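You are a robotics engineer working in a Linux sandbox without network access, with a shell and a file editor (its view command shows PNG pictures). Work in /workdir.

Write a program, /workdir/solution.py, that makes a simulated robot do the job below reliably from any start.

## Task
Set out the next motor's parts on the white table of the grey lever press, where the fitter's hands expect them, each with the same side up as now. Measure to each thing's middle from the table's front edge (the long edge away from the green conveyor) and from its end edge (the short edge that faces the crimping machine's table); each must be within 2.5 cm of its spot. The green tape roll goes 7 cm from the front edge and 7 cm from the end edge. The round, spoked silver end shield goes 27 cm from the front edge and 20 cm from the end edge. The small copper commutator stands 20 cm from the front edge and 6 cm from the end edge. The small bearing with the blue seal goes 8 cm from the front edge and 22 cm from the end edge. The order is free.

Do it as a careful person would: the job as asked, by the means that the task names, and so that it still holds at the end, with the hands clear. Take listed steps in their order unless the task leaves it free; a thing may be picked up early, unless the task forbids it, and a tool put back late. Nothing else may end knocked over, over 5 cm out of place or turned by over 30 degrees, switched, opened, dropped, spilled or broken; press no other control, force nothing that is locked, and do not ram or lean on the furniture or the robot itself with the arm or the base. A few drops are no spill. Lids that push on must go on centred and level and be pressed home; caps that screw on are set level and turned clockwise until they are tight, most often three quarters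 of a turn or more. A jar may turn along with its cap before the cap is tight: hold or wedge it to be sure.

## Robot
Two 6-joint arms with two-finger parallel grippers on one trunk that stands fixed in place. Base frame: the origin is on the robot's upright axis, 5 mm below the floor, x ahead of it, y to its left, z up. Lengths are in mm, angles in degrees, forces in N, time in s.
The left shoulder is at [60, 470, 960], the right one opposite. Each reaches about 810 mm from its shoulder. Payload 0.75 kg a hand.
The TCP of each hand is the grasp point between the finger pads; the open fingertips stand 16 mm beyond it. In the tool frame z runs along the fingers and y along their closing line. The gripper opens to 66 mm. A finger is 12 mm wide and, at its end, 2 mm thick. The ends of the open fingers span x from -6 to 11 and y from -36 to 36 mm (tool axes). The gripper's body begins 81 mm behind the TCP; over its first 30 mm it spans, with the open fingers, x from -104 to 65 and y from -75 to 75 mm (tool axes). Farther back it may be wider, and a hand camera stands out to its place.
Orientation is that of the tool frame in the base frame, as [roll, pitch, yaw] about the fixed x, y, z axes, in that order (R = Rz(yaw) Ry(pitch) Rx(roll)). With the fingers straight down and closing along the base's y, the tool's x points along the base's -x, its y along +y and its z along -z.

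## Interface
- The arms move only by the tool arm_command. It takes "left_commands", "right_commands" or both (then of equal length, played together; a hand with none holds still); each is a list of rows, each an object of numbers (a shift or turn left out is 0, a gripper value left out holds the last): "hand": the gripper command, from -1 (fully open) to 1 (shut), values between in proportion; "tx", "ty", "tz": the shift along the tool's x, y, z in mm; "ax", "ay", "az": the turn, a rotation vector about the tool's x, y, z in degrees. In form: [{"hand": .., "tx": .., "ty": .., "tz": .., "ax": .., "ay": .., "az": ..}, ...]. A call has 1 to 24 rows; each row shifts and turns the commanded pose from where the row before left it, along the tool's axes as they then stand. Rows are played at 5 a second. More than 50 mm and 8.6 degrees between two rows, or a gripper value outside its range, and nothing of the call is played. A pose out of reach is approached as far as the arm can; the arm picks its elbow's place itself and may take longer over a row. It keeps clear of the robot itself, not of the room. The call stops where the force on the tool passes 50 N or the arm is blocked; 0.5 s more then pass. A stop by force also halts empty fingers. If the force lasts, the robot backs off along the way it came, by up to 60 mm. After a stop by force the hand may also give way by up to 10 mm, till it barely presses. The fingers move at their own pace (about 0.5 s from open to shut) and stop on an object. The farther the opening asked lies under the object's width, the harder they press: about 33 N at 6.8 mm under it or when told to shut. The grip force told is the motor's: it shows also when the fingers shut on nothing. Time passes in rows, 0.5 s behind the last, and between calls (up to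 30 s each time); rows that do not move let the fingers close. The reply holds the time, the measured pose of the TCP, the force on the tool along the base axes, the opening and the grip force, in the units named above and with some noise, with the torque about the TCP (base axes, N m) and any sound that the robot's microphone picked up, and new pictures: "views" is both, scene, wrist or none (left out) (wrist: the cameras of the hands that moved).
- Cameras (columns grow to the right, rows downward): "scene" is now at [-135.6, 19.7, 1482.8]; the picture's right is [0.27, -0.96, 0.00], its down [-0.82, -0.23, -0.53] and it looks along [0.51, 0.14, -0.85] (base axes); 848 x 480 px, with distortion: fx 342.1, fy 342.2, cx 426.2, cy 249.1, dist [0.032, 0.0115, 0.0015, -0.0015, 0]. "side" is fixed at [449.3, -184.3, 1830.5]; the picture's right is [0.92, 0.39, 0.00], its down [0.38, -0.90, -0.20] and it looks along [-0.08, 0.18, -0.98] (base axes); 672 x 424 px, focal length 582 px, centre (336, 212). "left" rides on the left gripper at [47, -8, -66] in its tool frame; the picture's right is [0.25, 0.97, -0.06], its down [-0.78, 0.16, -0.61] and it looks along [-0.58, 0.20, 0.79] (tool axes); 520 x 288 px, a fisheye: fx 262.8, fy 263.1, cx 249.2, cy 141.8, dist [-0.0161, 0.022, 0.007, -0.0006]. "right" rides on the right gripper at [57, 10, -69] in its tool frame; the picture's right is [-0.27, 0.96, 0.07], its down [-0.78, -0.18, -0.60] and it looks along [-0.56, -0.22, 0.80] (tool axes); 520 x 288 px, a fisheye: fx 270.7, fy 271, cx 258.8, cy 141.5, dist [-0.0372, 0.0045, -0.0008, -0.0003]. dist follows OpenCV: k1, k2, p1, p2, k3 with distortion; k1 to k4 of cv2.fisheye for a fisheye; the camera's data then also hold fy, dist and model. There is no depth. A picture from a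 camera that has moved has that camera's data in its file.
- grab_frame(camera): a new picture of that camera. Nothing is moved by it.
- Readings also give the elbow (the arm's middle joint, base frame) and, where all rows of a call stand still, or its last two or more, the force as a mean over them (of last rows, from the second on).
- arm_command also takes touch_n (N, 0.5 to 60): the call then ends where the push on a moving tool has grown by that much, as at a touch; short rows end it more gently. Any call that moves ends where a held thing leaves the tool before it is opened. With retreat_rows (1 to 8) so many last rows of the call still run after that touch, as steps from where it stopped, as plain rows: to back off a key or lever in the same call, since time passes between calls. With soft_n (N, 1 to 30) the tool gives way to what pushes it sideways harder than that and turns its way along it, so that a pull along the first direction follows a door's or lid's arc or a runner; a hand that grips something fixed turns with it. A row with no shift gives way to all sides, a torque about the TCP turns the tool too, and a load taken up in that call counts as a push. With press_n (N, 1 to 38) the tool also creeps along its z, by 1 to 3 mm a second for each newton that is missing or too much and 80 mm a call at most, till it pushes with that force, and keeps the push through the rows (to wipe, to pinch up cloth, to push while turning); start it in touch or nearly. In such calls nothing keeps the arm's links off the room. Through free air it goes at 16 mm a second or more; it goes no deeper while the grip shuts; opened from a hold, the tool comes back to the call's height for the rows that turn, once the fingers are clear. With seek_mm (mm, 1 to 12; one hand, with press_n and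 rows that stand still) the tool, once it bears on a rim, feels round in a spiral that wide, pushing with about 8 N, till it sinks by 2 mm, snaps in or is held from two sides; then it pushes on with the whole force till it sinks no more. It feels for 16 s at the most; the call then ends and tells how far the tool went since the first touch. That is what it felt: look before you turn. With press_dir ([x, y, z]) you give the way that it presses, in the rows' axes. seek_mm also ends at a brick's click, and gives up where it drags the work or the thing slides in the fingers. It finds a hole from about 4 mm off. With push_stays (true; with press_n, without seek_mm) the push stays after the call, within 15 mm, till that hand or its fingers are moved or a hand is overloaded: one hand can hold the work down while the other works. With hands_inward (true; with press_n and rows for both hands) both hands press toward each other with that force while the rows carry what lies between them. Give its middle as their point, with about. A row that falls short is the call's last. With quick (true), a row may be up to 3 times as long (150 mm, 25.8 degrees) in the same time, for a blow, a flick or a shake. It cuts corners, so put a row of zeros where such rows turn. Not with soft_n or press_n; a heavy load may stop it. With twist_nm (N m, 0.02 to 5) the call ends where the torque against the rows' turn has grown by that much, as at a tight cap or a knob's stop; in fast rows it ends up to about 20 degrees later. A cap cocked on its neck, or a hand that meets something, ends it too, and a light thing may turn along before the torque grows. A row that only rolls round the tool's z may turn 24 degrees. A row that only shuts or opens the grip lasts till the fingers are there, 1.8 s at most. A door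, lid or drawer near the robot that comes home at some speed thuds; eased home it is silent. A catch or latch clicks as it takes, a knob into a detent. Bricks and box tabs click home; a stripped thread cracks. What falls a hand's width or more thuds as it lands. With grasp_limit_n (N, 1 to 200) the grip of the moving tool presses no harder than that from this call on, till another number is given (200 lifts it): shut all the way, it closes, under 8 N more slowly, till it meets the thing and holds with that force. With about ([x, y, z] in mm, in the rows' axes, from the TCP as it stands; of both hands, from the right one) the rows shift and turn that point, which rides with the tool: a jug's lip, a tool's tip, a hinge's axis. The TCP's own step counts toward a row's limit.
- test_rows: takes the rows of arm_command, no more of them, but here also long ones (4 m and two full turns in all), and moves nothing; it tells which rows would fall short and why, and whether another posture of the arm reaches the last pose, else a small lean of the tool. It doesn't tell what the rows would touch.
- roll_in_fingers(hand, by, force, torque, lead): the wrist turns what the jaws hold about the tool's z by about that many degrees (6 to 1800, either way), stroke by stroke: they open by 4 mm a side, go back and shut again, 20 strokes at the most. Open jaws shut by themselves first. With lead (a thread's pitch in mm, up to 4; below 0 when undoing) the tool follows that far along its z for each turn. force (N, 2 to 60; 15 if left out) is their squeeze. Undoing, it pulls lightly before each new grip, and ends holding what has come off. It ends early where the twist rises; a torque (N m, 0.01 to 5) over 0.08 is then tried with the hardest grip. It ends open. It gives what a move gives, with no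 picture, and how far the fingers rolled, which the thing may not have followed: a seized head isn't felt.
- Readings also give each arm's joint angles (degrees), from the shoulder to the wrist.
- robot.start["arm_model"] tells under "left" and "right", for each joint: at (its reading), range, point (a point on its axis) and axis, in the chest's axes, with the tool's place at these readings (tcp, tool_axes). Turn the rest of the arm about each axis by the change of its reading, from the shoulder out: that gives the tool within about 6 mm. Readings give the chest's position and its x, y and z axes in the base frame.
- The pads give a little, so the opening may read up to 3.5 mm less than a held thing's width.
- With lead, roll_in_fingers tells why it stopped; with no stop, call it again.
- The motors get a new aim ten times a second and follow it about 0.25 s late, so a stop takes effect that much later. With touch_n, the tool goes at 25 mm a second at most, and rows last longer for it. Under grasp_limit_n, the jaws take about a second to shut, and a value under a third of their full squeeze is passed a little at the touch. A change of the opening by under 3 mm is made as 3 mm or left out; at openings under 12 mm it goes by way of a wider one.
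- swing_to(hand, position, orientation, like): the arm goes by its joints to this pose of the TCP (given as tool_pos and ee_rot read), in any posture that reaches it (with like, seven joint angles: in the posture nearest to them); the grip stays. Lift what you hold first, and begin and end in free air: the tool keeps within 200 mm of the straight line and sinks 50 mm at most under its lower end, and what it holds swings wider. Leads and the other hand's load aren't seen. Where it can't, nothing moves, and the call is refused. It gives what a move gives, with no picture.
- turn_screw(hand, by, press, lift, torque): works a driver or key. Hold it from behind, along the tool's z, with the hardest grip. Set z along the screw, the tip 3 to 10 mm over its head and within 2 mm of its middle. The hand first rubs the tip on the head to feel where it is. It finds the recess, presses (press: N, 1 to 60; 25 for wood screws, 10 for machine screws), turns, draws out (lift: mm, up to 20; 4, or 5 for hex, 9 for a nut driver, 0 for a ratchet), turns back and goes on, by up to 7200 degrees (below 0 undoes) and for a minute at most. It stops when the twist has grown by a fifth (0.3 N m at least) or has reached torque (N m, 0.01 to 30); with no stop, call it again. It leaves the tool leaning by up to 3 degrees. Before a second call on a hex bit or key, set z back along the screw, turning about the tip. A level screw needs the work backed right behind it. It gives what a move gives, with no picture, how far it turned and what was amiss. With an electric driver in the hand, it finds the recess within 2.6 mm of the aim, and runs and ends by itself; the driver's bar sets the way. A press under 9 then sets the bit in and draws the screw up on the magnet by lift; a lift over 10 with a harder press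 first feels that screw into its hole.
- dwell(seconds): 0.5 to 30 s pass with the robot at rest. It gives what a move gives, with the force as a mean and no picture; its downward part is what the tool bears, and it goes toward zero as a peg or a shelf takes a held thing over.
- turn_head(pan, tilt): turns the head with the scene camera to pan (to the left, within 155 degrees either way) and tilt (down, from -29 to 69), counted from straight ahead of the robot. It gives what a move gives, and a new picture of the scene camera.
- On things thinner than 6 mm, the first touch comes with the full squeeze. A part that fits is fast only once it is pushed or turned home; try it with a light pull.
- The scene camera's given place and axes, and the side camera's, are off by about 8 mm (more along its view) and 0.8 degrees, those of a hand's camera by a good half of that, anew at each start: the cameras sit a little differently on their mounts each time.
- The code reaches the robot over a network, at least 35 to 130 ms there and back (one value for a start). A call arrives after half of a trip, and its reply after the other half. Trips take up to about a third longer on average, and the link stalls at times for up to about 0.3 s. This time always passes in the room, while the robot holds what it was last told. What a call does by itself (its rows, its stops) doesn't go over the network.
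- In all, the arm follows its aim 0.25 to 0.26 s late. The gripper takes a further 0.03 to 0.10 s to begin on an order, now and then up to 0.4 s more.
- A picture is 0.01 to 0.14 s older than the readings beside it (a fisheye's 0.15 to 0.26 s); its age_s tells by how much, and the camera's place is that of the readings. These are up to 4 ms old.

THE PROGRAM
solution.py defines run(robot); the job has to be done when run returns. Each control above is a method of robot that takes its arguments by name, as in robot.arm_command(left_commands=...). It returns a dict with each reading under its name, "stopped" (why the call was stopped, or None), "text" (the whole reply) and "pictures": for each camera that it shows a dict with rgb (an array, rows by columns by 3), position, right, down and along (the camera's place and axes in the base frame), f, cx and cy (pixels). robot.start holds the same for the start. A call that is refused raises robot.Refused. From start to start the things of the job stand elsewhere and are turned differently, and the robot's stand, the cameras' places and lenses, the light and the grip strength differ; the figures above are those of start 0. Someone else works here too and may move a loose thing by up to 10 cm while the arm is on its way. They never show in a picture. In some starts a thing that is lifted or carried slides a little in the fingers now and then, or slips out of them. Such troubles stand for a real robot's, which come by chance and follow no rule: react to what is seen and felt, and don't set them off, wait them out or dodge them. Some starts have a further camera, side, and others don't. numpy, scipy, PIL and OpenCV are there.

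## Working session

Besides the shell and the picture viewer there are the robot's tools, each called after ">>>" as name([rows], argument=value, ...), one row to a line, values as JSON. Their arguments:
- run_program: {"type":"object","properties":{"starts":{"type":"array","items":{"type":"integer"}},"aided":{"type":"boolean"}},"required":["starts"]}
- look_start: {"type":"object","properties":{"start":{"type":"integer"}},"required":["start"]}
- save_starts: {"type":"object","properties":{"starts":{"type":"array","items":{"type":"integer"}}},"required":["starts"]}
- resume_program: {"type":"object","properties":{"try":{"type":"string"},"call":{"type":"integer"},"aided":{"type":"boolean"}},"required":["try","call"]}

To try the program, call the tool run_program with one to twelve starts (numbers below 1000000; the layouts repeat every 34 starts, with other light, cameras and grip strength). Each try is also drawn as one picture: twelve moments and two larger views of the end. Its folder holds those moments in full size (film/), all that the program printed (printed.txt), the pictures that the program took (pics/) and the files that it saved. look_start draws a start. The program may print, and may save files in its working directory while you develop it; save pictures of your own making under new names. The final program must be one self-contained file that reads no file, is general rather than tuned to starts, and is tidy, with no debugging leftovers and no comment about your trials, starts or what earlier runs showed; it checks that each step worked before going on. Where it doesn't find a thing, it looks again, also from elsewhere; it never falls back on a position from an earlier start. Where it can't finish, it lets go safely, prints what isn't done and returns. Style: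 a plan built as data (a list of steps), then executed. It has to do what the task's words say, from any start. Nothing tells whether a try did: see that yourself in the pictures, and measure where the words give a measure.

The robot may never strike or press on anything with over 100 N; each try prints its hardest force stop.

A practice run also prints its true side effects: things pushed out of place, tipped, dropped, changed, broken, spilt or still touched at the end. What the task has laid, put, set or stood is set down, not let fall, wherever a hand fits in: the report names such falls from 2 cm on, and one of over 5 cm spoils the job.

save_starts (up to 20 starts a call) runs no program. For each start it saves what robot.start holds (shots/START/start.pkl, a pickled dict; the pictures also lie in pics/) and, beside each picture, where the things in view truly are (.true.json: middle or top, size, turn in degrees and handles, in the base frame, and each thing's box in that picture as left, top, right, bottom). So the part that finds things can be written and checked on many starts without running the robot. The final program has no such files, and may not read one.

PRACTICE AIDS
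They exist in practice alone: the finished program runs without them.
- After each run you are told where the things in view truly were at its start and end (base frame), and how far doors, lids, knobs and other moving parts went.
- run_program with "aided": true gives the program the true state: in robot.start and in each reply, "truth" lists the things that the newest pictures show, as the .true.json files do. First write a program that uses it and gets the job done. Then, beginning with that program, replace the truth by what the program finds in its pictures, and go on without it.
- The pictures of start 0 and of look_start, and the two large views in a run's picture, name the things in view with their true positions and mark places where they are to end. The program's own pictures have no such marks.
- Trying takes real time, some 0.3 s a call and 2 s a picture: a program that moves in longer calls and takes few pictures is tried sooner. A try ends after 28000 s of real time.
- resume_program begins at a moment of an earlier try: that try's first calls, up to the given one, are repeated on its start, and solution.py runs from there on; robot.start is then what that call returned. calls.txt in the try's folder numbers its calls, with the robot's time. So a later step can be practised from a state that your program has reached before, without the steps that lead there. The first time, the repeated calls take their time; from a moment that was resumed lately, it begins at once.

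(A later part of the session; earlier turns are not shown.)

```bash
cd /workdir; ls; wc -l src/* dev/*; cat src/a_base.py
```

```text
dev
pics
runs
shots
solution.py
src
start0
    116 src/a_base.py
    205 src/b_see.py
    120 src/c_arm.py
     38 src/d_fingers.py
     12 dev/a1.py
     20 dev/a2.py
     13 dev/a3.py
     20 dev/a4.py
     12 dev/a5.py
   7356 dev/c1.png
   6077 dev/c2.png
     15 dev/crops.py
     50 dev/e1.py
     26 dev/e2.py
    374 dev/err.pkl
     39 dev/explib.py
     46 dev/geo.py
     33 dev/kin.py
     14 dev/lib.py
  10224 dev/m1.png
   8644 dev/m2.png
     14 dev/mont.py
      0 dev/mounts.pkl
     14 dev/rec.py
     19 dev/t1.py
     19 dev/t2.py
     24 dev/t3.py
     20 dev/t4.py
     41 dev/t5.py
     35 dev/t6.py
  33640 total
"""Sets out the next motor's parts on the lever press table.

Lengths are in mm and angles in degrees. Table coordinates (u, v, h) count from the
end edge, from the front edge and up from the top.
"""
import copy
from dataclasses import dataclass

import cv2
import numpy as np
from scipy.ndimage import gaussian_filter1d
from scipy.optimize import least_squares
from scipy.special import expit

UP = np.array([0.0, 0.0, 1.0])
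COLOURS = ("green", "blue", "red", "copper")


@dataclass(frozen=True)
class Part:
    """Nominal shape of a part. From above, each is a coloured ring round a hole."""
    name: str
    colour: str
    radius: float
    height: float
    hole: float         # inner radius of the coloured ring
    outline: tuple      # (depth under the top, radius) of what is coloured
    size_spread: float  # how much the size differs between specimens
    grip_width: float
    grip_offset: float  # from the part's axis to the middle of the grip
    grip_height: float  # of the fingertips over the table
    opening: float      # of the fingers on their way down


TAPE = Part("tape roll", "green", 31, 19, 18.5, ((0, 31), (6, 31), (12, 31), (19, 31)),
            0.06, 15, 23.5, 6, 36)
COMMUTATOR = Part("commutator", "copper", 14, 21, 7.7,
                  ((1, 12), (5, 12), (9, 12), (13, 12), (18, 14), (21, 14)),
                  0.06, 24, 0, 6, 48)
SHIELD = Part("end shield", "red", 50.5, 29.5, 8.5, ((0, 13),), 0.015, 40, 0, 13, 58)
BEARING = Part("blue-sealed bearing", "blue", 16, 10, 8.5, ((0, 13),), 0.015, 32, 0, 1, 54)
PARTS = (TAPE, COMMUTATOR, SHIELD, BEARING)

TABLE_SIZE = np.array([900.0, 600.0])
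TABLE_THICKNESS = 24.0
WORK_HEIGHT = 780.0  # of a usual bench; only where the search for the table begins

# What stands on the table, as boxes in table coordinates.
FIXTURES = np.array([
    [(370, 140, 0), (530, 440, 35)],      # the press's foot,
    [(405, 345, 0), (495, 440, 350)],     # column,
    [(400, 175, 210), (500, 350, 335)],   # head,
    [(430, 200, 120), (470, 240, 440)],   # ram
    [(495, 260, 270), (530, 360, 640)],   # and lever
    [(15, 500, 0), (60, 545, 730)],       # the frame's post,
    [(15, 500, 360), (885, 545, 405)],    # rail
    [(15, 100, 680), (60, 545, 730)],     # and overhead bar
], float)
TRUNK = np.array([[(-250, -575, 820), (163, 575, 882)]], float)  # base frame


# ---------------------------------------------------------------- geometry

def turn(vector):
    """Rotation matrix of a rotation vector."""
    return cv2.Rodrigues(np.radians(np.asarray(vector, float)))[0]


def turn_vector(matrix):
    return np.degrees(cv2.Rodrigues(np.ascontiguousarray(matrix))[0].ravel())


def squared_up(matrix):
    """The rotation nearest to a matrix of rounded figures."""
    left, _, right = np.linalg.svd(matrix)
    return left @ right


def length(vectors):
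    return np.linalg.norm(vectors, axis=-1)


def plane_grid(us, vs, height):
    u, v = np.meshgrid(us, vs)
    return np.stack([u, v, np.full(u.shape, float(height))], axis=-1)


def box_distance(points, boxes):
    """Distance from each point to the nearest of the boxes."""
    points = np.asarray(points)[..., None, :]
    return length(np.maximum(np.maximum(boxes[:, 0] - points, points - boxes[:, 1]), 0)).min(axis=-1)


class Pose:
    """A frame: its origin and its axes (as columns) in an outer frame."""

    def __init__(self, origin, axes):
        self.origin, self.axes = np.asarray(origin, float), axes

    @staticmethod
    def small(six):
        return Pose(six[:3], turn(six[3:]))

    def out(self, points):
        return np.asarray(points) @ self.axes.T + self.origin

    def into(self, points):
        return (np.asarray(points) - self.origin) @ self.axes

    def inverse(self):
        return Pose(-self.origin @ self.axes, self.axes.T)

    def __matmul__(self, inner):
        return Pose(self.out(inner.origin), self.axes @ inner.axes)
```

```bash
cd /workdir; cat src/b_see.py
```

```text
# ---------------------------------------------------------------- pictures

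class Picture:
    """A picture with its lens. `told` is the camera's pose as the robot gives it."""

    def __init__(self, data):
        self.rgb = np.asarray(data["rgb"], np.float32)
        axes = np.array([data["right"], data["down"], data["along"]], float).T
        self.told = Pose(data["position"], squared_up(axes))
        self.focal = np.array([data["f"], data.get("fy", data["f"])])
        self.centre = np.array([data["cx"], data["cy"]])
        self.fisheye = data.get("model") == "fisheye"
        self.dist = np.asarray(data.get("dist", np.zeros(5)), float)
        self.free = np.ones(self.rgb.shape[:2], np.float32)

    def pixels(self, points):
        """Where points, given in the camera's frame, show."""
        x, y, z = np.moveaxis(points, -1, 0)
        if self.fisheye:
            radius = np.hypot(x, y) + 1e-9
            angle = np.minimum(np.arctan2(radius, z), 1.5)
            gain = angle * np.polyval(np.r_[self.dist[3::-1], 1], angle ** 2) / radius
            x, y = x * gain, y * gain
        else:
            k1, k2, p1, p2, k3 = self.dist
            x, y = (np.clip(a / np.maximum(z, 1), -3, 3) for a in (x, y))
            r2 = np.minimum(x * x + y * y, 4)
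            gain = 1 + r2 * (k1 + r2 * (k2 + r2 * k3))
            x, y = (x * gain + 2 * p1 * x * y + p2 * (r2 + 2 * x * x),
                    y * gain + 2 * p2 * x * y + p1 * (r2 + 2 * y * y))
        return np.stack([x, y], axis=-1) * self.focal + self.centre

    def sample(self, image, points):
        """An image's values at a grid of points (camera frame), and which are in free view."""
        where = self.pixels(points).astype(np.float32)
        values = cv2.remap(image, where, None, cv2.INTER_LINEAR, borderMode=cv2.BORDER_REPLICATE)
        return values, cv2.remap(self.free, where, None, cv2.INTER_LINEAR) > 0.99

    def hide(self, corners, margin):
        """Marks what a convex body (camera frame) covers as not in free view."""
        steps = np.linspace(0, 1, 8)[:, None, None, None]
        points = (corners[:, None] * steps + corners[None] * (1 - steps)).reshape(-1, 3)
        hull = cv2.convexHull(self.pixels(points).round().astype(np.int32))
        cv2.fillConvexPoly(self.free, hull, 0)
        cv2.polylines(self.free, [hull], True, 0, 2 * margin + 1)


def tints(picture, camera):
    """How strongly each pixel has each of COLOURS, with the table top taken as white."""
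    grid = plane_grid(np.arange(10, 360, 8), np.arange(10, 500, 8), 0)
    colours, free = picture.sample(picture.rgb, camera.into(grid))
    colours = colours[free & (colours.min(axis=-1) > 70) & (colours.max(axis=-1) < 252)]
    cast = np.ones(3)
    if len(colours) > 20:
        colours = colours[colours.sum(axis=1) >= np.median(colours.sum(axis=1))]
        cast = np.median(colours / colours.mean(axis=1, keepdims=True), axis=0)
    rgb = (picture.rgb / cast).astype(np.float32)
    r, g, b = np.moveaxis(rgb / (rgb.max(axis=-1, keepdims=True) + 150), -1, 0)
    return np.dstack([np.minimum(g - (r + b) / 2, 2 * (g - np.maximum(r, b))),
                      np.minimum(b - (r + g) / 2, 2 * (b - np.maximum(r, g))),
                      r - np.maximum(g, b) - 1.5 * np.maximum(g - b, 0),
                      np.minimum(r - b, 3 * np.minimum(r - g, g - b))])


def ring_shape(part, grid, eye, middle, scale):
    """The part's coloured top and side as they show from `eye`, on a grid level with its top."""
    step = grid[0, 1, 0] - grid[0, 0, 0]
    offset = grid[..., :2] - middle
    slope = (grid[..., :2] - eye[:2]) / (eye[2] - grid[..., 2:])
    discs = [expit((radius * scale - length(offset + slope * depth * scale)) * 3 / step)
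             for depth, radius in part.outline]
    hole = expit((part.hole * scale - length(offset)) * 3 / step)
    return discs[0] - hole, np.max(discs, axis=0) - discs[0]


@dataclass
class Sighting:
    point: np.ndarray  # the middle of the part's top in the camera's frame, at nominal size
    match: float       # correlation between the picture and the part's shape
    shown: float       # share of the part's top in free view
    strength: float


def fit_ring(part, picture, tint, camera, guess):
    """Fits the part's shape to the picture near a guess of its place; None if it doesn't fit."""
    eye, colour = camera.origin, COLOURS.index(part.colour)
    pixel = length(np.r_[guess, part.height] - eye) / picture.focal[0]
    depth, radius = part.outline[-1]
    foot = (eye[:2] - guess) / (eye[2] - part.height) * depth / 2
    span = np.linspace(-1, 1, 64) * (1.25 * radius + length(foot) + 3 * pixel + 2)
    grid = plane_grid(guess[0] + foot[0] + span, guess[1] + foot[1] + span, part.height)
    values, free = picture.sample(tint, camera.into(grid))
    if free.mean() < 0.25:
        return None
    values = np.maximum(values[free], 0)
    alike = 100 * np.outer([1, -1, 0], [1, -1, 0]) + np.eye(3)

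    def render(x):
        blur = x[3] * pixel / (span[1] - span[0])
        faces = [cv2.GaussianBlur(f, (0, 0), blur) for f in ring_shape(part, grid, eye, x[:2], x[2])]
        basis = np.column_stack([faces[0][free], faces[1][free], np.ones(len(values))])
        shades = np.linalg.solve(basis.T @ basis + alike, basis.T @ values)
        return basis @ shades[:, colour], shades[0], faces[0][free].sum() / faces[0].sum()

    def misfit(x):
        return np.r_[(render(x)[0] - values[:, colour]) / (values[:, colour].std() + 1e-6), 20 * (x[2] - 1)]

    x = least_squares(misfit, [*guess, 1, 1.2], x_scale=[1, 1, 0.05, 0.5], max_nfev=20, ftol=1e-4,
                      bounds=([*guess - radius, 0.65, 0.5], [*guess + radius, 1.5, 2.5])).x
    model, shade, shown = render(x)
    match = model.std() / (values[:, colour].std() + 1e-6)
    if match < 0.75 or shown < 0.55 or shade[colour] < max(0.05, shade.max()) or not 0.72 < x[2] < 1.35:
        return None
    return Sighting(camera.into(np.r_[x[:2], part.height]) / x[2], match, shown, shade[colour])


def find_part(part, picture, tint, camera, near=None, within=0):
    """Searches the free end of the table, or a circle on it, for a part."""
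    step = 2.0
    grid = plane_grid(np.arange(-60, 560, step), np.arange(-60, 620, step), part.height)
    image = cv2.GaussianBlur(tint[..., COLOURS.index(part.colour)], (0, 0), 0.7)
    values, free = picture.sample(image, camera.into(grid))
    values = np.where(free, np.maximum(values, 0), 0).astype(np.float32)
    radius = part.outline[0][1]
    span = np.arange(-radius, radius + 1) * step
    distance = length(plane_grid(span, span, 0))
    ring = (distance > part.hole) & (distance <= radius)
    plain = (distance > 1.4 * radius) & (distance < 2 * radius) | (distance < 0.7 * part.hole)
    score = cv2.filter2D(values, -1, ring / ring.sum() - 1.5 * plain / plain.sum())
    score[((grid[..., :2] < -15) | (grid[..., :2] > [520, 570])).any(axis=-1)] = 0
    if near is not None:
        score[length(grid[..., :2] - near) > within] = 0
    found = []
    least = max(0.012, 0.4 * score.max())
    while len(found) < 3 and score.max() > least:
        peak = grid[np.unravel_index(score.argmax(), score.shape)]
        found.append(fit_ring(part, picture, tint, camera, peak[:2]))
        score[length(grid - peak) < 2 * radius] = 0
    return max(filter(None, found), key=lambda s: s.match ** 4 * s.strength, default=None)


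def find_table(picture):
    """The rough pose of the white table in the base frame; None if it doesn't show."""
    step, (long, short) = 15.0, TABLE_SIZE
    span = np.arange(-1400, 1400, step)
    flat = plane_grid(span, span, WORK_HEIGHT)
    colours, free = picture.sample(picture.rgb, picture.told.into(flat))
    white = np.percentile(colours.min(axis=-1)[free & (length(flat[..., :2]) < 1000)], 90)
    size = np.round(TABLE_SIZE / step).astype(int)
    best = (0.35 * size.prod(), None)
    for yaw in range(0, 180, 2):
        axes = turn(UP * yaw)
        colours, free = picture.sample(picture.rgb, picture.told.into(flat @ axes.T))
        light = np.where(free, np.clip(colours.min(axis=-1) / white * 5 - 2.7, -1, 1), 0)
        inner, outer = (cv2.boxFilter(light, -1, tuple(size + rim), normalize=False) for rim in (0, 6))
        score = np.where(length(flat[..., :2]) < 1100, inner - 2 * (outer - inner), 0)
        if score.max() > best[0]:
            best = (score.max(), Pose(axes @ flat[np.unravel_index(score.argmax(), score.shape)], axes))
    if best[1] is None:
        return None

    def green_behind(table):
        strip = plane_grid(np.arange(-300, long, 20), np.arange(short + 40, short + 340, 20), 0)
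        colours, free = picture.sample(picture.rgb, picture.told.into(table.out(strip)))
        return np.sum(free & (colours[..., 1] > 1.6 * colours[..., ::2].max(axis=-1)))

    corner = Pose([-long / 2, -short / 2, 0], np.eye(3))
    return max((best[1] @ Pose.small([0, 0, 0, 0, 0, half]) @ corner for half in (0, 180)), key=green_behind)


def steepest_fall(picture, image, points, smoothing):
    """Where the image darkens most along each row of points (camera frame), and if that is clear."""
    values, free = picture.sample(image, points)
    slope = -gaussian_filter1d(values, smoothing, axis=1, order=1, mode="nearest")
    rows, last = np.arange(len(points)), points.shape[1] - 1
    at = np.where(free, slope, 0).argmax(axis=1)
    before, after = (np.clip(at + int(side * 2.5 * smoothing), 0, last) for side in (-1, 1))
    clear = ((at > 1) & (at < last - 1) & free[rows, before] & free[rows, after]
             & (values[rows, before] > 90) & (values[rows, after] < 0.62 * values[rows, before]))
    return points[rows, at], clear


def find_edges(picture, camera, size, reach):
    """Rays (camera frame) to the table's outline, per edge: (axis, 0 or 1 for its side, height, rays)."""
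    edges = []
    for axis, side in ((0, 0), (1, 0), (0, 1), (1, 1)):
        outward = 2 * side - 1
        flank_shows = (camera.origin[axis] - side * size[axis]) * outward > 0
        height = -TABLE_THICKNESS / 2 * flank_shows
        grid = plane_grid(side * size[axis] + outward * np.arange(-reach, reach, 0.5),
                          np.arange(15, size[1 - axis] - 10, 10), height)
        grid = grid[..., [1, 0, 2]] if axis else grid
        middle = grid[:, grid.shape[1] // 2]
        steep = camera.origin[2] > 0.45 * length(middle - camera.origin)
        flank = abs(camera.origin[axis] - side * size[axis]) / camera.origin[2] * -height
        smoothing = 2 * np.hypot(1.3 * camera.origin[2] / picture.focal[0], flank)
        rays, clear = steepest_fall(picture, picture.rgb[..., 0], camera.into(grid), smoothing)
        clear &= steep
        sight = middle[:, None] + (camera.origin - middle[:, None]) * np.linspace(0, 1, 60)[:, None]
        clear &= box_distance(sight, FIXTURES).min(axis=1) > reach / 2 + 5
        if clear.sum() >= 5:
            edges.append((axis, side, height, rays[clear]))
    return edges
```

```bash
cd /workdir; cat src/c_arm.py src/d_fingers.py; cat dev/lib.py dev/rec.py dev/e2.py
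```

```text
# ---------------------------------------------------------------- arms

FULL_OPENING = 66.0
TIP = np.array([2.7, 0.0, 16.0])  # middle of the fingers' ends, tool frame

# The gripper's body as balls (x, y, z, radius) in the tool frame.
GRIPPER = np.array([(0, y, -96, 24) for y in (-56, -28, 0, 28, 56)]
                   + [(52, -12, -70, 18), (52, 12, -70, 18), (30, 0, -88, 16), (-45, 0, -135, 25),
                      (-88, 0, -122, 33), (0, 0, -135, 35), (0, 0, -170, 35)], float)


def finger_balls(opening):
    """Both fingers as balls (x, y, z, radius) in the tool frame."""
    return np.array([(TIP[0] + x * (3 + back / 8), side * (opening / 2 + thick), TIP[2] - back, thick)
                     for back, thick in ((1, 1), (8, 2.5), (16, 4.5), (26, 7), (40, 11), (58, 15), (78, 19))
                     for x in (-1, 1) for side in (-1, 1)])


class Stopped(Exception):
    """A move was cut short."""


class Arm:
    """One arm, driven in joint space. Its aim leads each joint by that joint's sag and friction."""

    def __init__(self, robot, side):
        self.robot, self.side = robot, side
        model = robot.start["arm_model"][side]
        points = np.array(model["point"])
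        self.shoulder = points[1] + robot.start["chest position"]
        self.links = length(np.diff([points[1], points[3], points[5], model["tcp"]], axis=0))
        self.mirror = np.array([-1, 1, 1, -1, 1, -1]) if side == "left" else np.ones(6)
        upper = turn(-UP * model["at"][0] * self.mirror[0]) @ (points[3] - points[1])
        self.crook = np.degrees(np.arctan2(upper[0], upper[2])) - model["at"][1]
        self.limits = np.delete(model["range"], 2, axis=0) + [4, -4]
        self.limits[2, 0] = self.crook + 8
        self.limits[4, 0] = 10
        self.friction = np.array([0.1, 1.0, 0.5, 0.2, 0.2, 0.3])
        self.read(robot.start)
        self.aim = self.joints + self.sag(self.joints)

    def read(self, reply):
        roll, pitch, yaw = reply[self.side + "_ee_rot"]
        axes = turn([0, 0, yaw]) @ turn([0, pitch, 0]) @ turn([roll, 0, 0])
        self.tool = Pose(reply[self.side + "_tool_pos"], axes)
        self.joints = np.delete(reply[self.side + "_joint angles"], 2) * self.mirror
        self.opening = reply[self.side + "_width"]

    def chain(self, joints):
        """The elbow's place, the wrist's place and the tool's pose at these joint angles."""
        waist = turn(UP * joints[0])
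        elbow = self.shoulder + self.links[0] * (waist @ turn([0, joints[1] + self.crook, 0]))[:, 2]
        forearm = waist @ turn([0, joints[1] + joints[2], 0])
        wrist = elbow + self.links[1] * forearm[:, 2]
        axes = forearm @ turn(UP * joints[3]) @ turn([0, joints[4], 0]) @ turn(UP * joints[5])
        return elbow, wrist, Pose(wrist + self.links[2] * axes[:, 2], axes)

    def solve(self, tool):
        """Joint angles for a pose of the tool, elbow up; None if it is out of reach."""
        x, y, z = tool.origin - self.links[2] * tool.axes[:, 2] - self.shoulder
        span, (upper, lower) = length([x, y, z]), self.links[:2]
        if not 80 < span < upper + lower:
            return None
        lift = np.arctan2(np.hypot(x, y), z) - np.arccos((span ** 2 + upper ** 2 - lower ** 2) / (2 * span * upper))
        bend = np.arccos((span ** 2 - upper ** 2 - lower ** 2) / (2 * upper * lower))
        first = np.degrees([np.arctan2(y, x), lift, bend]) + [0, -self.crook, self.crook]
        rest = (turn(UP * first[0]) @ turn([0, first[1] + first[2], 0])).T @ tool.axes
        joints = np.r_[first, np.degrees([np.arctan2(rest[1, 2], rest[0, 2]), np.arccos(min(rest[2, 2], 1)),
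                                          np.arctan2(rest[2, 1], -rest[2, 0])])]
        return joints if self.slack(joints).min() >= 0 else None

    def slack(self, joints):
        return np.minimum(joints - self.limits[:, 0], self.limits[:, 1] - joints)

    def link_balls(self, joints):
        """Upper arm and forearm as balls (x, y, z, radius) in the base frame."""
        elbow, wrist, _ = self.chain(joints)
        centres = np.vstack([np.linspace(self.shoulder, elbow, 7)[1:], np.linspace(elbow, wrist, 8)[1:]])
        return np.c_[centres, np.full(len(centres), 42.0)]

    def sag(self, joints):
        forearm = np.sin(np.radians(joints[1] + joints[2]))
        upper = np.sin(np.radians(joints[1] + self.crook))
        return -np.array([0, 0.45 * upper + 0.45 * forearm, 1.0 * forearm, 0, 0, 0])

    def command(self, rows, **options):
        reply = self.robot.arm_command(**{self.side + "_commands": rows}, **options)
        self.read(reply)
        return reply["stopped"]

    def grip(self, opening):
        self.command([{"hand": float(np.clip(1 - 2 * opening / FULL_OPENING, -1, 1))}, {"tz": 0.0}])

    def rows_between(self, start, end):
        """The fewest rows that take the aim from one set of joint angles to another."""
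        for count in range(1, 100):
            poses = [self.chain(joints)[2] for joints in np.linspace(start, end, count + 1)]
            steps = [a.inverse() @ b for a, b in zip(poses, poses[1:])]
            steps = np.array([np.r_[s.origin, turn_vector(s.axes)] for s in steps])
            if length(steps[:, :3]).max() < 40 and length(steps[:, 3:]).max() < 8.4:
                break
        return [dict(zip(("tx", "ty", "tz", "ax", "ay", "az"), step.tolist())) for step in steps]

    def follow(self, path):
        """Moves through a list of joint angles."""
        rows, last = [], self.joints
        lead = np.clip(self.aim - last - self.sag(last), -self.friction, self.friction)
        for joints in path:
            lead = np.clip(lead + 8 * (joints - last), -self.friction, self.friction)
            aim = joints + self.sag(joints) + lead
            rows += self.rows_between(self.aim, aim)
            self.aim, last = aim, joints
        rows.append({"tz": 0.0})
        before, stopped = self.joints, None
        while rows and not stopped:
            stopped, rows = self.command(rows[:24]), rows[24:]
        if stopped:
            raise Stopped(stopped)


# ---------------------------------------------------------------- hand cameras

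# Edges of a finger that its hand's camera sees in outline; y counts from the pad.
FINGER_EDGES = np.array([[(13.7, 16.8, -14.6), (7.5, 3.4, 16)],
                         [(7.5, 0, 16), (-1.9, 0, 16)],
                         [(-1.9, 0, 16), (-15.2, 3.8, -19.6)]])
FINGER_HULL = np.array([(7.5, 0, 16), (7.5, 3.4, 16), (-1.9, 0, 16), (-30, 7, -60), (22, 36, -50), (-10, 50, -68)])


def on_finger(points, side, opening):
    return (points + [0, opening / 2, 0]) * [1, side, 1]


def fit_mount(picture, mount, opening):
    """The camera's true pose on the hand, from the fingers' outline; None if too little of it shows."""
    fingers = [on_finger(FINGER_EDGES, side, opening) for side in (-1, 1)]
    grey, place = picture.rgb.mean(axis=-1), mount.origin

    def normal(edge, eye):
        across = np.cross(*(edge - eye))
        return across / length(across)

    def misfit(eye):
        return np.concatenate([rays @ normal(edge, eye) / 0.3 for edge, rays in seen] + [(eye - mount.origin) / 5])

    for reach in (12, 8, 4, 2):
        seen = []
        for finger in fingers:
            for edge in finger:
                inward = normal(edge, place) * np.sign(normal(edge, place) @ (finger.mean(axis=(0, 1)) - place))
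                rays = np.linspace(*edge, 12)[1:-1, None] + np.arange(-reach, reach, 0.1)[:, None] * inward - place
                rays, clear = steepest_fall(picture, grey, rays @ mount.axes, 4)
                seen.append((edge, rays[clear] @ mount.axes.T))
        place = least_squares(misfit, place, loss="cauchy", f_scale=reach / 2).x
    fitting = np.reshape([np.sum(abs(rays @ normal(edge, place)) < 0.5) for edge, rays in seen], (2, 3))
    return Pose(place, mount.axes) if ((fitting >= 4).sum(axis=1) >= 2).all() and fitting.sum() >= 36 else None


import sys,glob,pickle,json
sys.path.insert(0,'/workdir/dev')
from mont import mont
from geo import load,frame
exec(''.join(open(f).read() for f in sorted(glob.glob('/workdir/src/*.py'))))
np.set_printoptions(suppress=True,linewidth=200,precision=2)
NAMES={TAPE:'insulating tape',SHIELD:'shield with bearing',COMMUTATOR:'copper commutator',BEARING:'blue-sealed bearing'}
STARTS=list(range(20))+list(range(34,54))+list(range(68,88))
def truth(s):
    d,T=load(s);t={}
    for c in T:t.update(T[c])
    return d,t,tpose(t)
def tpose(t):
    C,u,v=frame(t);return Pose(C,np.c_[u,v,UP])
import pickle
class Rec:
    def __init__(s,r):
        s.r=r;s.start=r.start;s.Refused=r.Refused;s.log=[('start',{},r.start)]
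    def __getattr__(s,n):
        def f(**kw):
            o=getattr(s.r,n)(**kw);s.log.append((n,kw,o));return o
        return f
_run=run
def run(robot):
    np.set_printoptions(suppress=True,linewidth=200,precision=1)
    r=Rec(robot)
    try:_run(r)
    finally: pickle.dump(r.log,open('log.pkl','wb'))
def run(robot):
    from scipy.spatial.transform import Rotation as Rot
    T={x['name']:x for x in robot.start['truth']}
    zt=T['lever press table']['top'][2]
    def orient(az,tilt):
        return turn(UP*az)@turn([0,-tilt,0])@np.diag([1.,-1,-1])
    for side,off in (('right',25),('left',-25)):
        a=Arm(robot,side)
        def pose(x,y,h,tilt,o=off):
            az=np.degrees(np.arctan2(y-a.shoulder[1],x-a.shoulder[0]))+o
            return Pose([x,y,zt+h],orient(az,tilt))
        def show(tag,P):
            print(f'{side} {tag:8} q',a.joints,'aim-q',(a.aim-a.joints).round(2).tolist(),'err',a.tool.origin-P.origin)
        def go(tag,P,n=4,snap=False):
            q=a.solve(P);a.follow(np.linspace(a.joints,q,n+1)[1:]);show(tag,P)
            if snap: robot.grab_frame(camera=side)
        sy=np.sign(a.shoulder[1])
        P=pose(330,sy*330,230,10);go('in',P,25)
        c=a.chain(a.aim)[2]
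        a.read(robot.swing_to(hand=side,position=c.origin.tolist(),orientation=Rot.from_matrix(c.axes).as_euler('xyz',degrees=True).tolist()));show('swing',P)
        for x,y,t in ((330,sy*330,10),(420,sy*120,20),(520,sy*20,35)):
            for h in (170,140,170,140): go(f'h{h}',pose(x,y,h,t))
        for x,y,h,t,o in ((470,20,220,30,off),(470,20,150,30,off),(470,20,100,30,off),(470,20,150,30,off),(470,20,150,42,off),(430,sy*20,150,12,off),(430,sy*20,150,20,2.5*off),(530,sy*30,150,35,off),(530,sy*30,100,35,off),(400,sy*40,120,30,off)):
            go('look',pose(x,y,h,t,o),snap=True)
        go('park',pose(280,sy*470,260,0),15)
    robot.turn_head(pan=0,tilt=45)
```

```bash
cd /workdir; cat dev/geo.py dev/t6.py dev/t3.py dev/t1.py; ls runs; ls runs/006_start34 runs/006_start34/pics | head -60
```

```text
import numpy as np, cv2, json, pickle
from scipy.spatial.transform import Rotation as Rot
class Cam:
    def __init__(s,p):
        s.p=np.array(p['position'],float)
        R=np.array([p['right'],p['down'],p['along']],float).T
        u,_,vt=np.linalg.svd(R); s.R=u@vt
        s.f=np.array([p['f'],p.get('fy',p['f'])]); s.c=np.array([p['cx'],p['cy']])
        s.d=np.array(p.get('dist',[0]*5),float); s.fish=p.get('model')=='fisheye'
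        s.rgb=p.get('rgb')
    def pc(s,X):
        X=np.asarray(X,float)
        if s.fish:
            r=np.hypot(X[...,0],X[...,1])+1e-12; t=np.arctan2(r,X[...,2]); k=s.d
            td=t*(1+k[0]*t**2+k[1]*t**4+k[2]*t**6+k[3]*t**8)
            q=X[...,:2]*(td/r)[...,None]
        else:
            x=X[...,0]/X[...,2];y=X[...,1]/X[...,2];r2=x*x+y*y;k1,k2,p1,p2,k3=s.d
            g=1+k1*r2+k2*r2**2+k3*r2**3
            q=np.stack([x*g+2*p1*x*y+p2*(r2+2*x*x),y*g+p1*(r2+2*y*y)+2*p2*x*y],-1)
        return q*s.f+s.c
    def proj(s,X): return s.pc((np.asarray(X,float)-s.p)@s.R)
    def ray(s,uv):
        uv=np.asarray(uv,float); K=np.array([[s.f[0],0,s.c[0]],[0,s.f[1],s.c[1]],[0,0,1]])
        if s.fish:
            q=(uv-s.c)/s.f; td=np.linalg.norm(q,axis=-1)+1e-12;t=td.copy();k=s.d
            for _ in range(12): t=td/(1+k[0]*t**2+k[1]*t**4+k[2]*t**6+k[3]*t**8)
            d=np.concatenate([q*(np.sin(t)/td)[...,None],np.cos(t)[...,None]],-1)
        else:
            q=cv2.undistortPoints(uv.reshape(-1,1,2),K,s.d).reshape(uv.shape)
            d=np.concatenate([q,np.ones(q.shape[:-1]+(1,))],-1); d/=np.linalg.norm(d,axis=-1,keepdims=True)
        return d@s.R.T
    def onz(s,uv,z):
        d=s.ray(uv); return s.p+d*((z-s.p[2])/d[...,2])[...,None]
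def load(s):
    d=pickle.load(open(f'/workdir/shots/{s}/start.pkl','rb'))
    T={c:{x['name']:x for x in json.load(open(f'/workdir/shots/{s}/pics/000_{c}.true.json'))['things']} for c in d['pictures']}
    return d,T
def frame(t):
    x=t['lever press table'];a=np.radians(x['yaw']);u=np.array([np.cos(a),np.sin(a),0]);v=np.array([-u[1],u[0],0])
    return np.array(x['top'])-180*u-200*v,u,v
def ortho(cam,C,u,v,ur,vr,mm=1.0,dz=0):
    U,V=np.meshgrid(np.arange(*ur,mm),np.arange(*vr,mm)[::-1])
    P=C+U[...,None]*u+V[...,None]*v+[0,0,dz]
    q=cam.proj(P).astype(np.float32)
    return cv2.remap(cam.rgb,q[...,0],q[...,1],cv2.INTER_LINEAR)
exec(open('/workdir/dev/lib.py').read())
class R: pass
_,t,TP=truth(0)
OUT=[]
for f in sorted(glob.glob('runs/006_*/log.pkl')):
    L=pickle.load(open(f,'rb'));R.start=L[0][2]
    for h in('right','left'):
        a=Arm(R,h);m=a.tool.inverse()@Picture(R.start['pictures'][h]).told
        shots=[]
        for n,k,o in L:
            if h+'_tool_pos' in o: a.read(o)
            if n=='grab_frame' and k['camera']==h: shots.append((Picture(o['pictures'][h]),a.tool,a.joints))
        ms=[fit_mount(p,m,66) for p,_,_ in shots];O=np.array([x.origin for x in ms if x]);m=Pose(np.median(O,0),m.axes)
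        print(f,h,len(O),O.std(0))
        for pic,tool,q in shots:
            for sg in(-1,1): pic.hide(m.into(on_finger(FINGER_HULL,sg,66)),3)
            x=np.zeros(6);C=lambda x:TP.inverse()@tool@Pose.small(x)@m
            for reach in(0,25,8):
                ti=tints(pic,C(x));S={p:find_part(p,pic,ti,C(x),TP.into(t[NAMES[p]]['centre'])[:2],50) for p in PARTS}
                S={p:s for p,s in S.items() if s and s.shown>.9}
                Ed=find_edges(pic,C(x),TABLE_SIZE,reach) if reach else []
                top=lambda p:np.r_[TP.into(t[NAMES[p]]['centre'])[:2],{TAPE:20,COMMUTATOR:22}.get(p,p.height)]
                def res(x):
                    c=C(x);r=[x[:3]/15,x[3:]/5]
                    for p,s in S.items():
                        P=c.into(top(p));r.append((P-s.point/length(s.point)*length(P))/.6)
                    for ax,sd,hh,rays in Ed:
                        d=rays@c.axes.T;r.append((c.origin[ax]+d[:,ax]*(hh-c.origin[2])/d[:,2]-sd*TABLE_SIZE[ax])/1.5)
                    return np.concatenate(r)
                o=least_squares(res,x,loss='soft_l1');x=o.x
            sd=np.sqrt(np.diag(np.linalg.inv(o.jac.T@o.jac)))
            sc={p.name[0]:round(length(C(x).into(top(p)))/length(s.point),3).item() for p,s in S.items()}
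            OUT.append((f,h,q,tool.axes,x,sd))
            if '102' in f or '136' in f: print('  ',(tool.axes@x[:3]).round(1),x[3:].round(1),sd[:3].max().round(1),sc,sum(len(e[3]) for e in Ed))
pickle.dump(OUT,open('dev/err.pkl','wb'))
exec(open('/workdir/dev/lib.py').read())
import itertools,time
E=[];t0=time.time()
for s in STARTS:
    d,t,TP=truth(s)
    pic=Picture(d['pictures']['scene']);pic.hide(pic.told.into(np.array(list(itertools.product(*TRUNK[0].T)))),8)
    T=find_table(pic)
    if T is None: print(s,'none');continue
    D=TP.inverse()@T;E.append(np.r_[D.origin[:2],turn_vector(D.axes)[2]])
    if length(E[-1][:2])>35 or abs(E[-1][2])>3: print(s,E[-1])
print(np.mean(E,0),np.std(E,0),(time.time()-t0)/60)
# finger close-ups
ims=[]
for s,h in [(12,'left'),(17,'left'),(8,'left'),(5,'right'),(14,'right'),(39,'right')]:
    d,t,TP=truth(s);pic=Picture(d['pictures'][h])
    from scipy.spatial.transform import Rotation as Rot
    tool=Pose(d[h+'_tool_pos'],Rot.from_euler('xyz',d[h+'_ee_rot'],degrees=True).as_matrix());m=tool.inverse()@pic.told
    im=cv2.resize((255*(pic.rgb/255)**0.6).astype(np.uint8)[...,::-1],None,fx=1.7,fy=1.7,interpolation=cv2.INTER_CUBIC)
    for sg in(-1,1):
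        for z in (16,0,-20,-40):
            P=np.array([[x,sg*33,z] for x in(-18,-12,-6,0,6,12,18)]);q=(pic.pixels(m.into(P))+.5)*1.7-.5
            for i,a in enumerate(q): cv2.circle(im,tuple(a.round().astype(int)),2,(0,0,255) if i!=3 else (0,255,255),-1)
    ims.append(im)
cv2.imwrite('dev/m1.png',mont(ims[:2]+ims[3:5],2))
exec(open('/workdir/dev/lib.py').read())
import time
for cn in ['scene','side','right','left']:
  S={p:[] for p in PARTS};miss=[];t0=time.time()
  for s in STARTS:
    d,t,TP=truth(s)
    pic=Picture(d['pictures'][cn]);cam=TP.inverse()@pic.told
    ti=tints(pic,cam)
    for p in PARTS:
        f=find_part(p,pic,ti,cam)
        if NAMES[p] not in t: continue
        x=TP.into(t[NAMES[p]]['centre'])
        if f is None: miss.append(f'{s}{p.name[0]}');continue
        dr=cam.axes@f.point;k=(p.height-cam.origin[2])/dr[2];e=(cam.origin+dr*k-x)[:2]
        sc=t[NAMES[p]]['size'][0]/2/p.radius
        if length(e)>(55 if cn[0]=='s' else 90): print('BAD',cn,s,p.name,e,f.match,f.strength)
        else: S[p].append([k/sc,f.match,f.strength])
  print(cn,'miss',' '.join(miss) if cn[0]=='s' else len(miss),(time.time()-t0)/60)
  for p in PARTS: a=np.array(S[p]);print('  ',p.name,len(a),'med',np.median(a,0),'sd',a.std(0),'min',a.min(0))
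002_start5
003_start0
006_start102
006_start136
006_start34
006_start68
runs/006_start34:
calls.txt
film
film.png
log.pkl
pics
printed.txt
solution.py

runs/006_start34/pics:
000_left.json
000_left.png
000_right.json
000_right.png
000_scene.json
000_scene.png
000_side.json
000_side.png
021_right.json
021_right.png
024_right.json
024_right.png
026_right.json
026_right.png
028_right.json
028_right.png
031_right.json
031_right.png
033_right.json
033_right.png
035_right.json
035_right.png
038_right.json
038_right.png
040_right.json
040_right.png
042_right.json
042_right.png
065_left.json
065_left.png
068_left.json
068_left.png
070_left.json
070_left.png
073_left.json
073_left.png
075_left.json
075_left.png
077_left.json
077_left.png
080_left.json
080_left.png
082_left.json
082_left.png
084_left.json
084_left.png
087_left.json
087_left.png
089_scene.json
089_scene.png
```

View /workdir/start0/pics/000_scene.png

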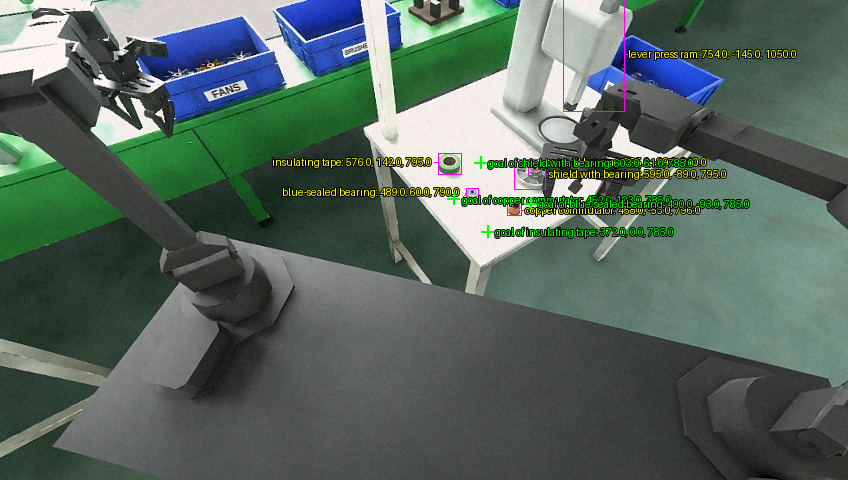

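View /workdir/start0/pics/000_side.png

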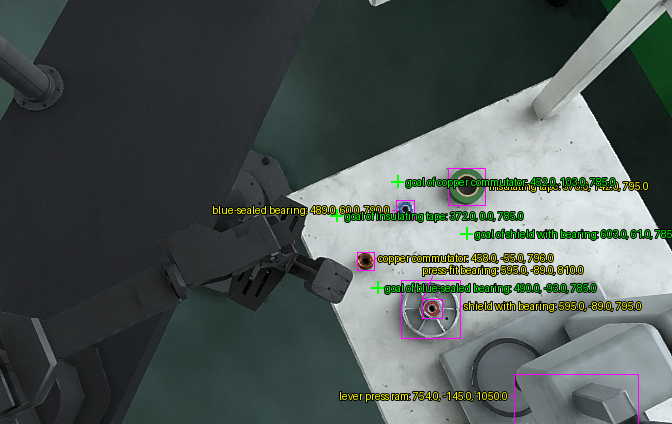

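```bash
cd /workdir; python3 dev/mont.py dev/m1.png 3 1.0 runs/006_start34/pics/0{21,24,26,31,33,38,40}_right.png runs/006_start34/pics/0{65,68,77,82,84}_left.png; cat dev/mont.py
```

```text
import sys,cv2,numpy as np
def mont(ims,cols,scale=1.0,labels=None):
    ims=[cv2.resize(i,None,fx=scale,fy=scale,interpolation=cv2.INTER_AREA if scale<1 else cv2.INTER_CUBIC) for i in ims]
    h=max(i.shape[0] for i in ims);w=max(i.shape[1] for i in ims)
    rows=(len(ims)+cols-1)//cols
    o=np.zeros((rows*h,cols*w,3),np.uint8)
    for k,i in enumerate(ims):
        r,c=divmod(k,cols); o[r*h:r*h+i.shape[0],c*w:c*w+i.shape[1]]=i
        if labels: cv2.putText(o,str(labels[k]),(c*w+4,r*h+16),0,0.55,(0,255,255),2)
    return o
if __name__=='__main__':
    out,cols,scale=sys.argv[1],int(sys.argv[2]),float(sys.argv[3])
    fs=sys.argv[4:]
    cv2.imwrite(out,mont([cv2.imread(f) for f in fs],cols,scale,[f.replace('/pics','').replace('.png','')[-22:] for f in fs]))
```

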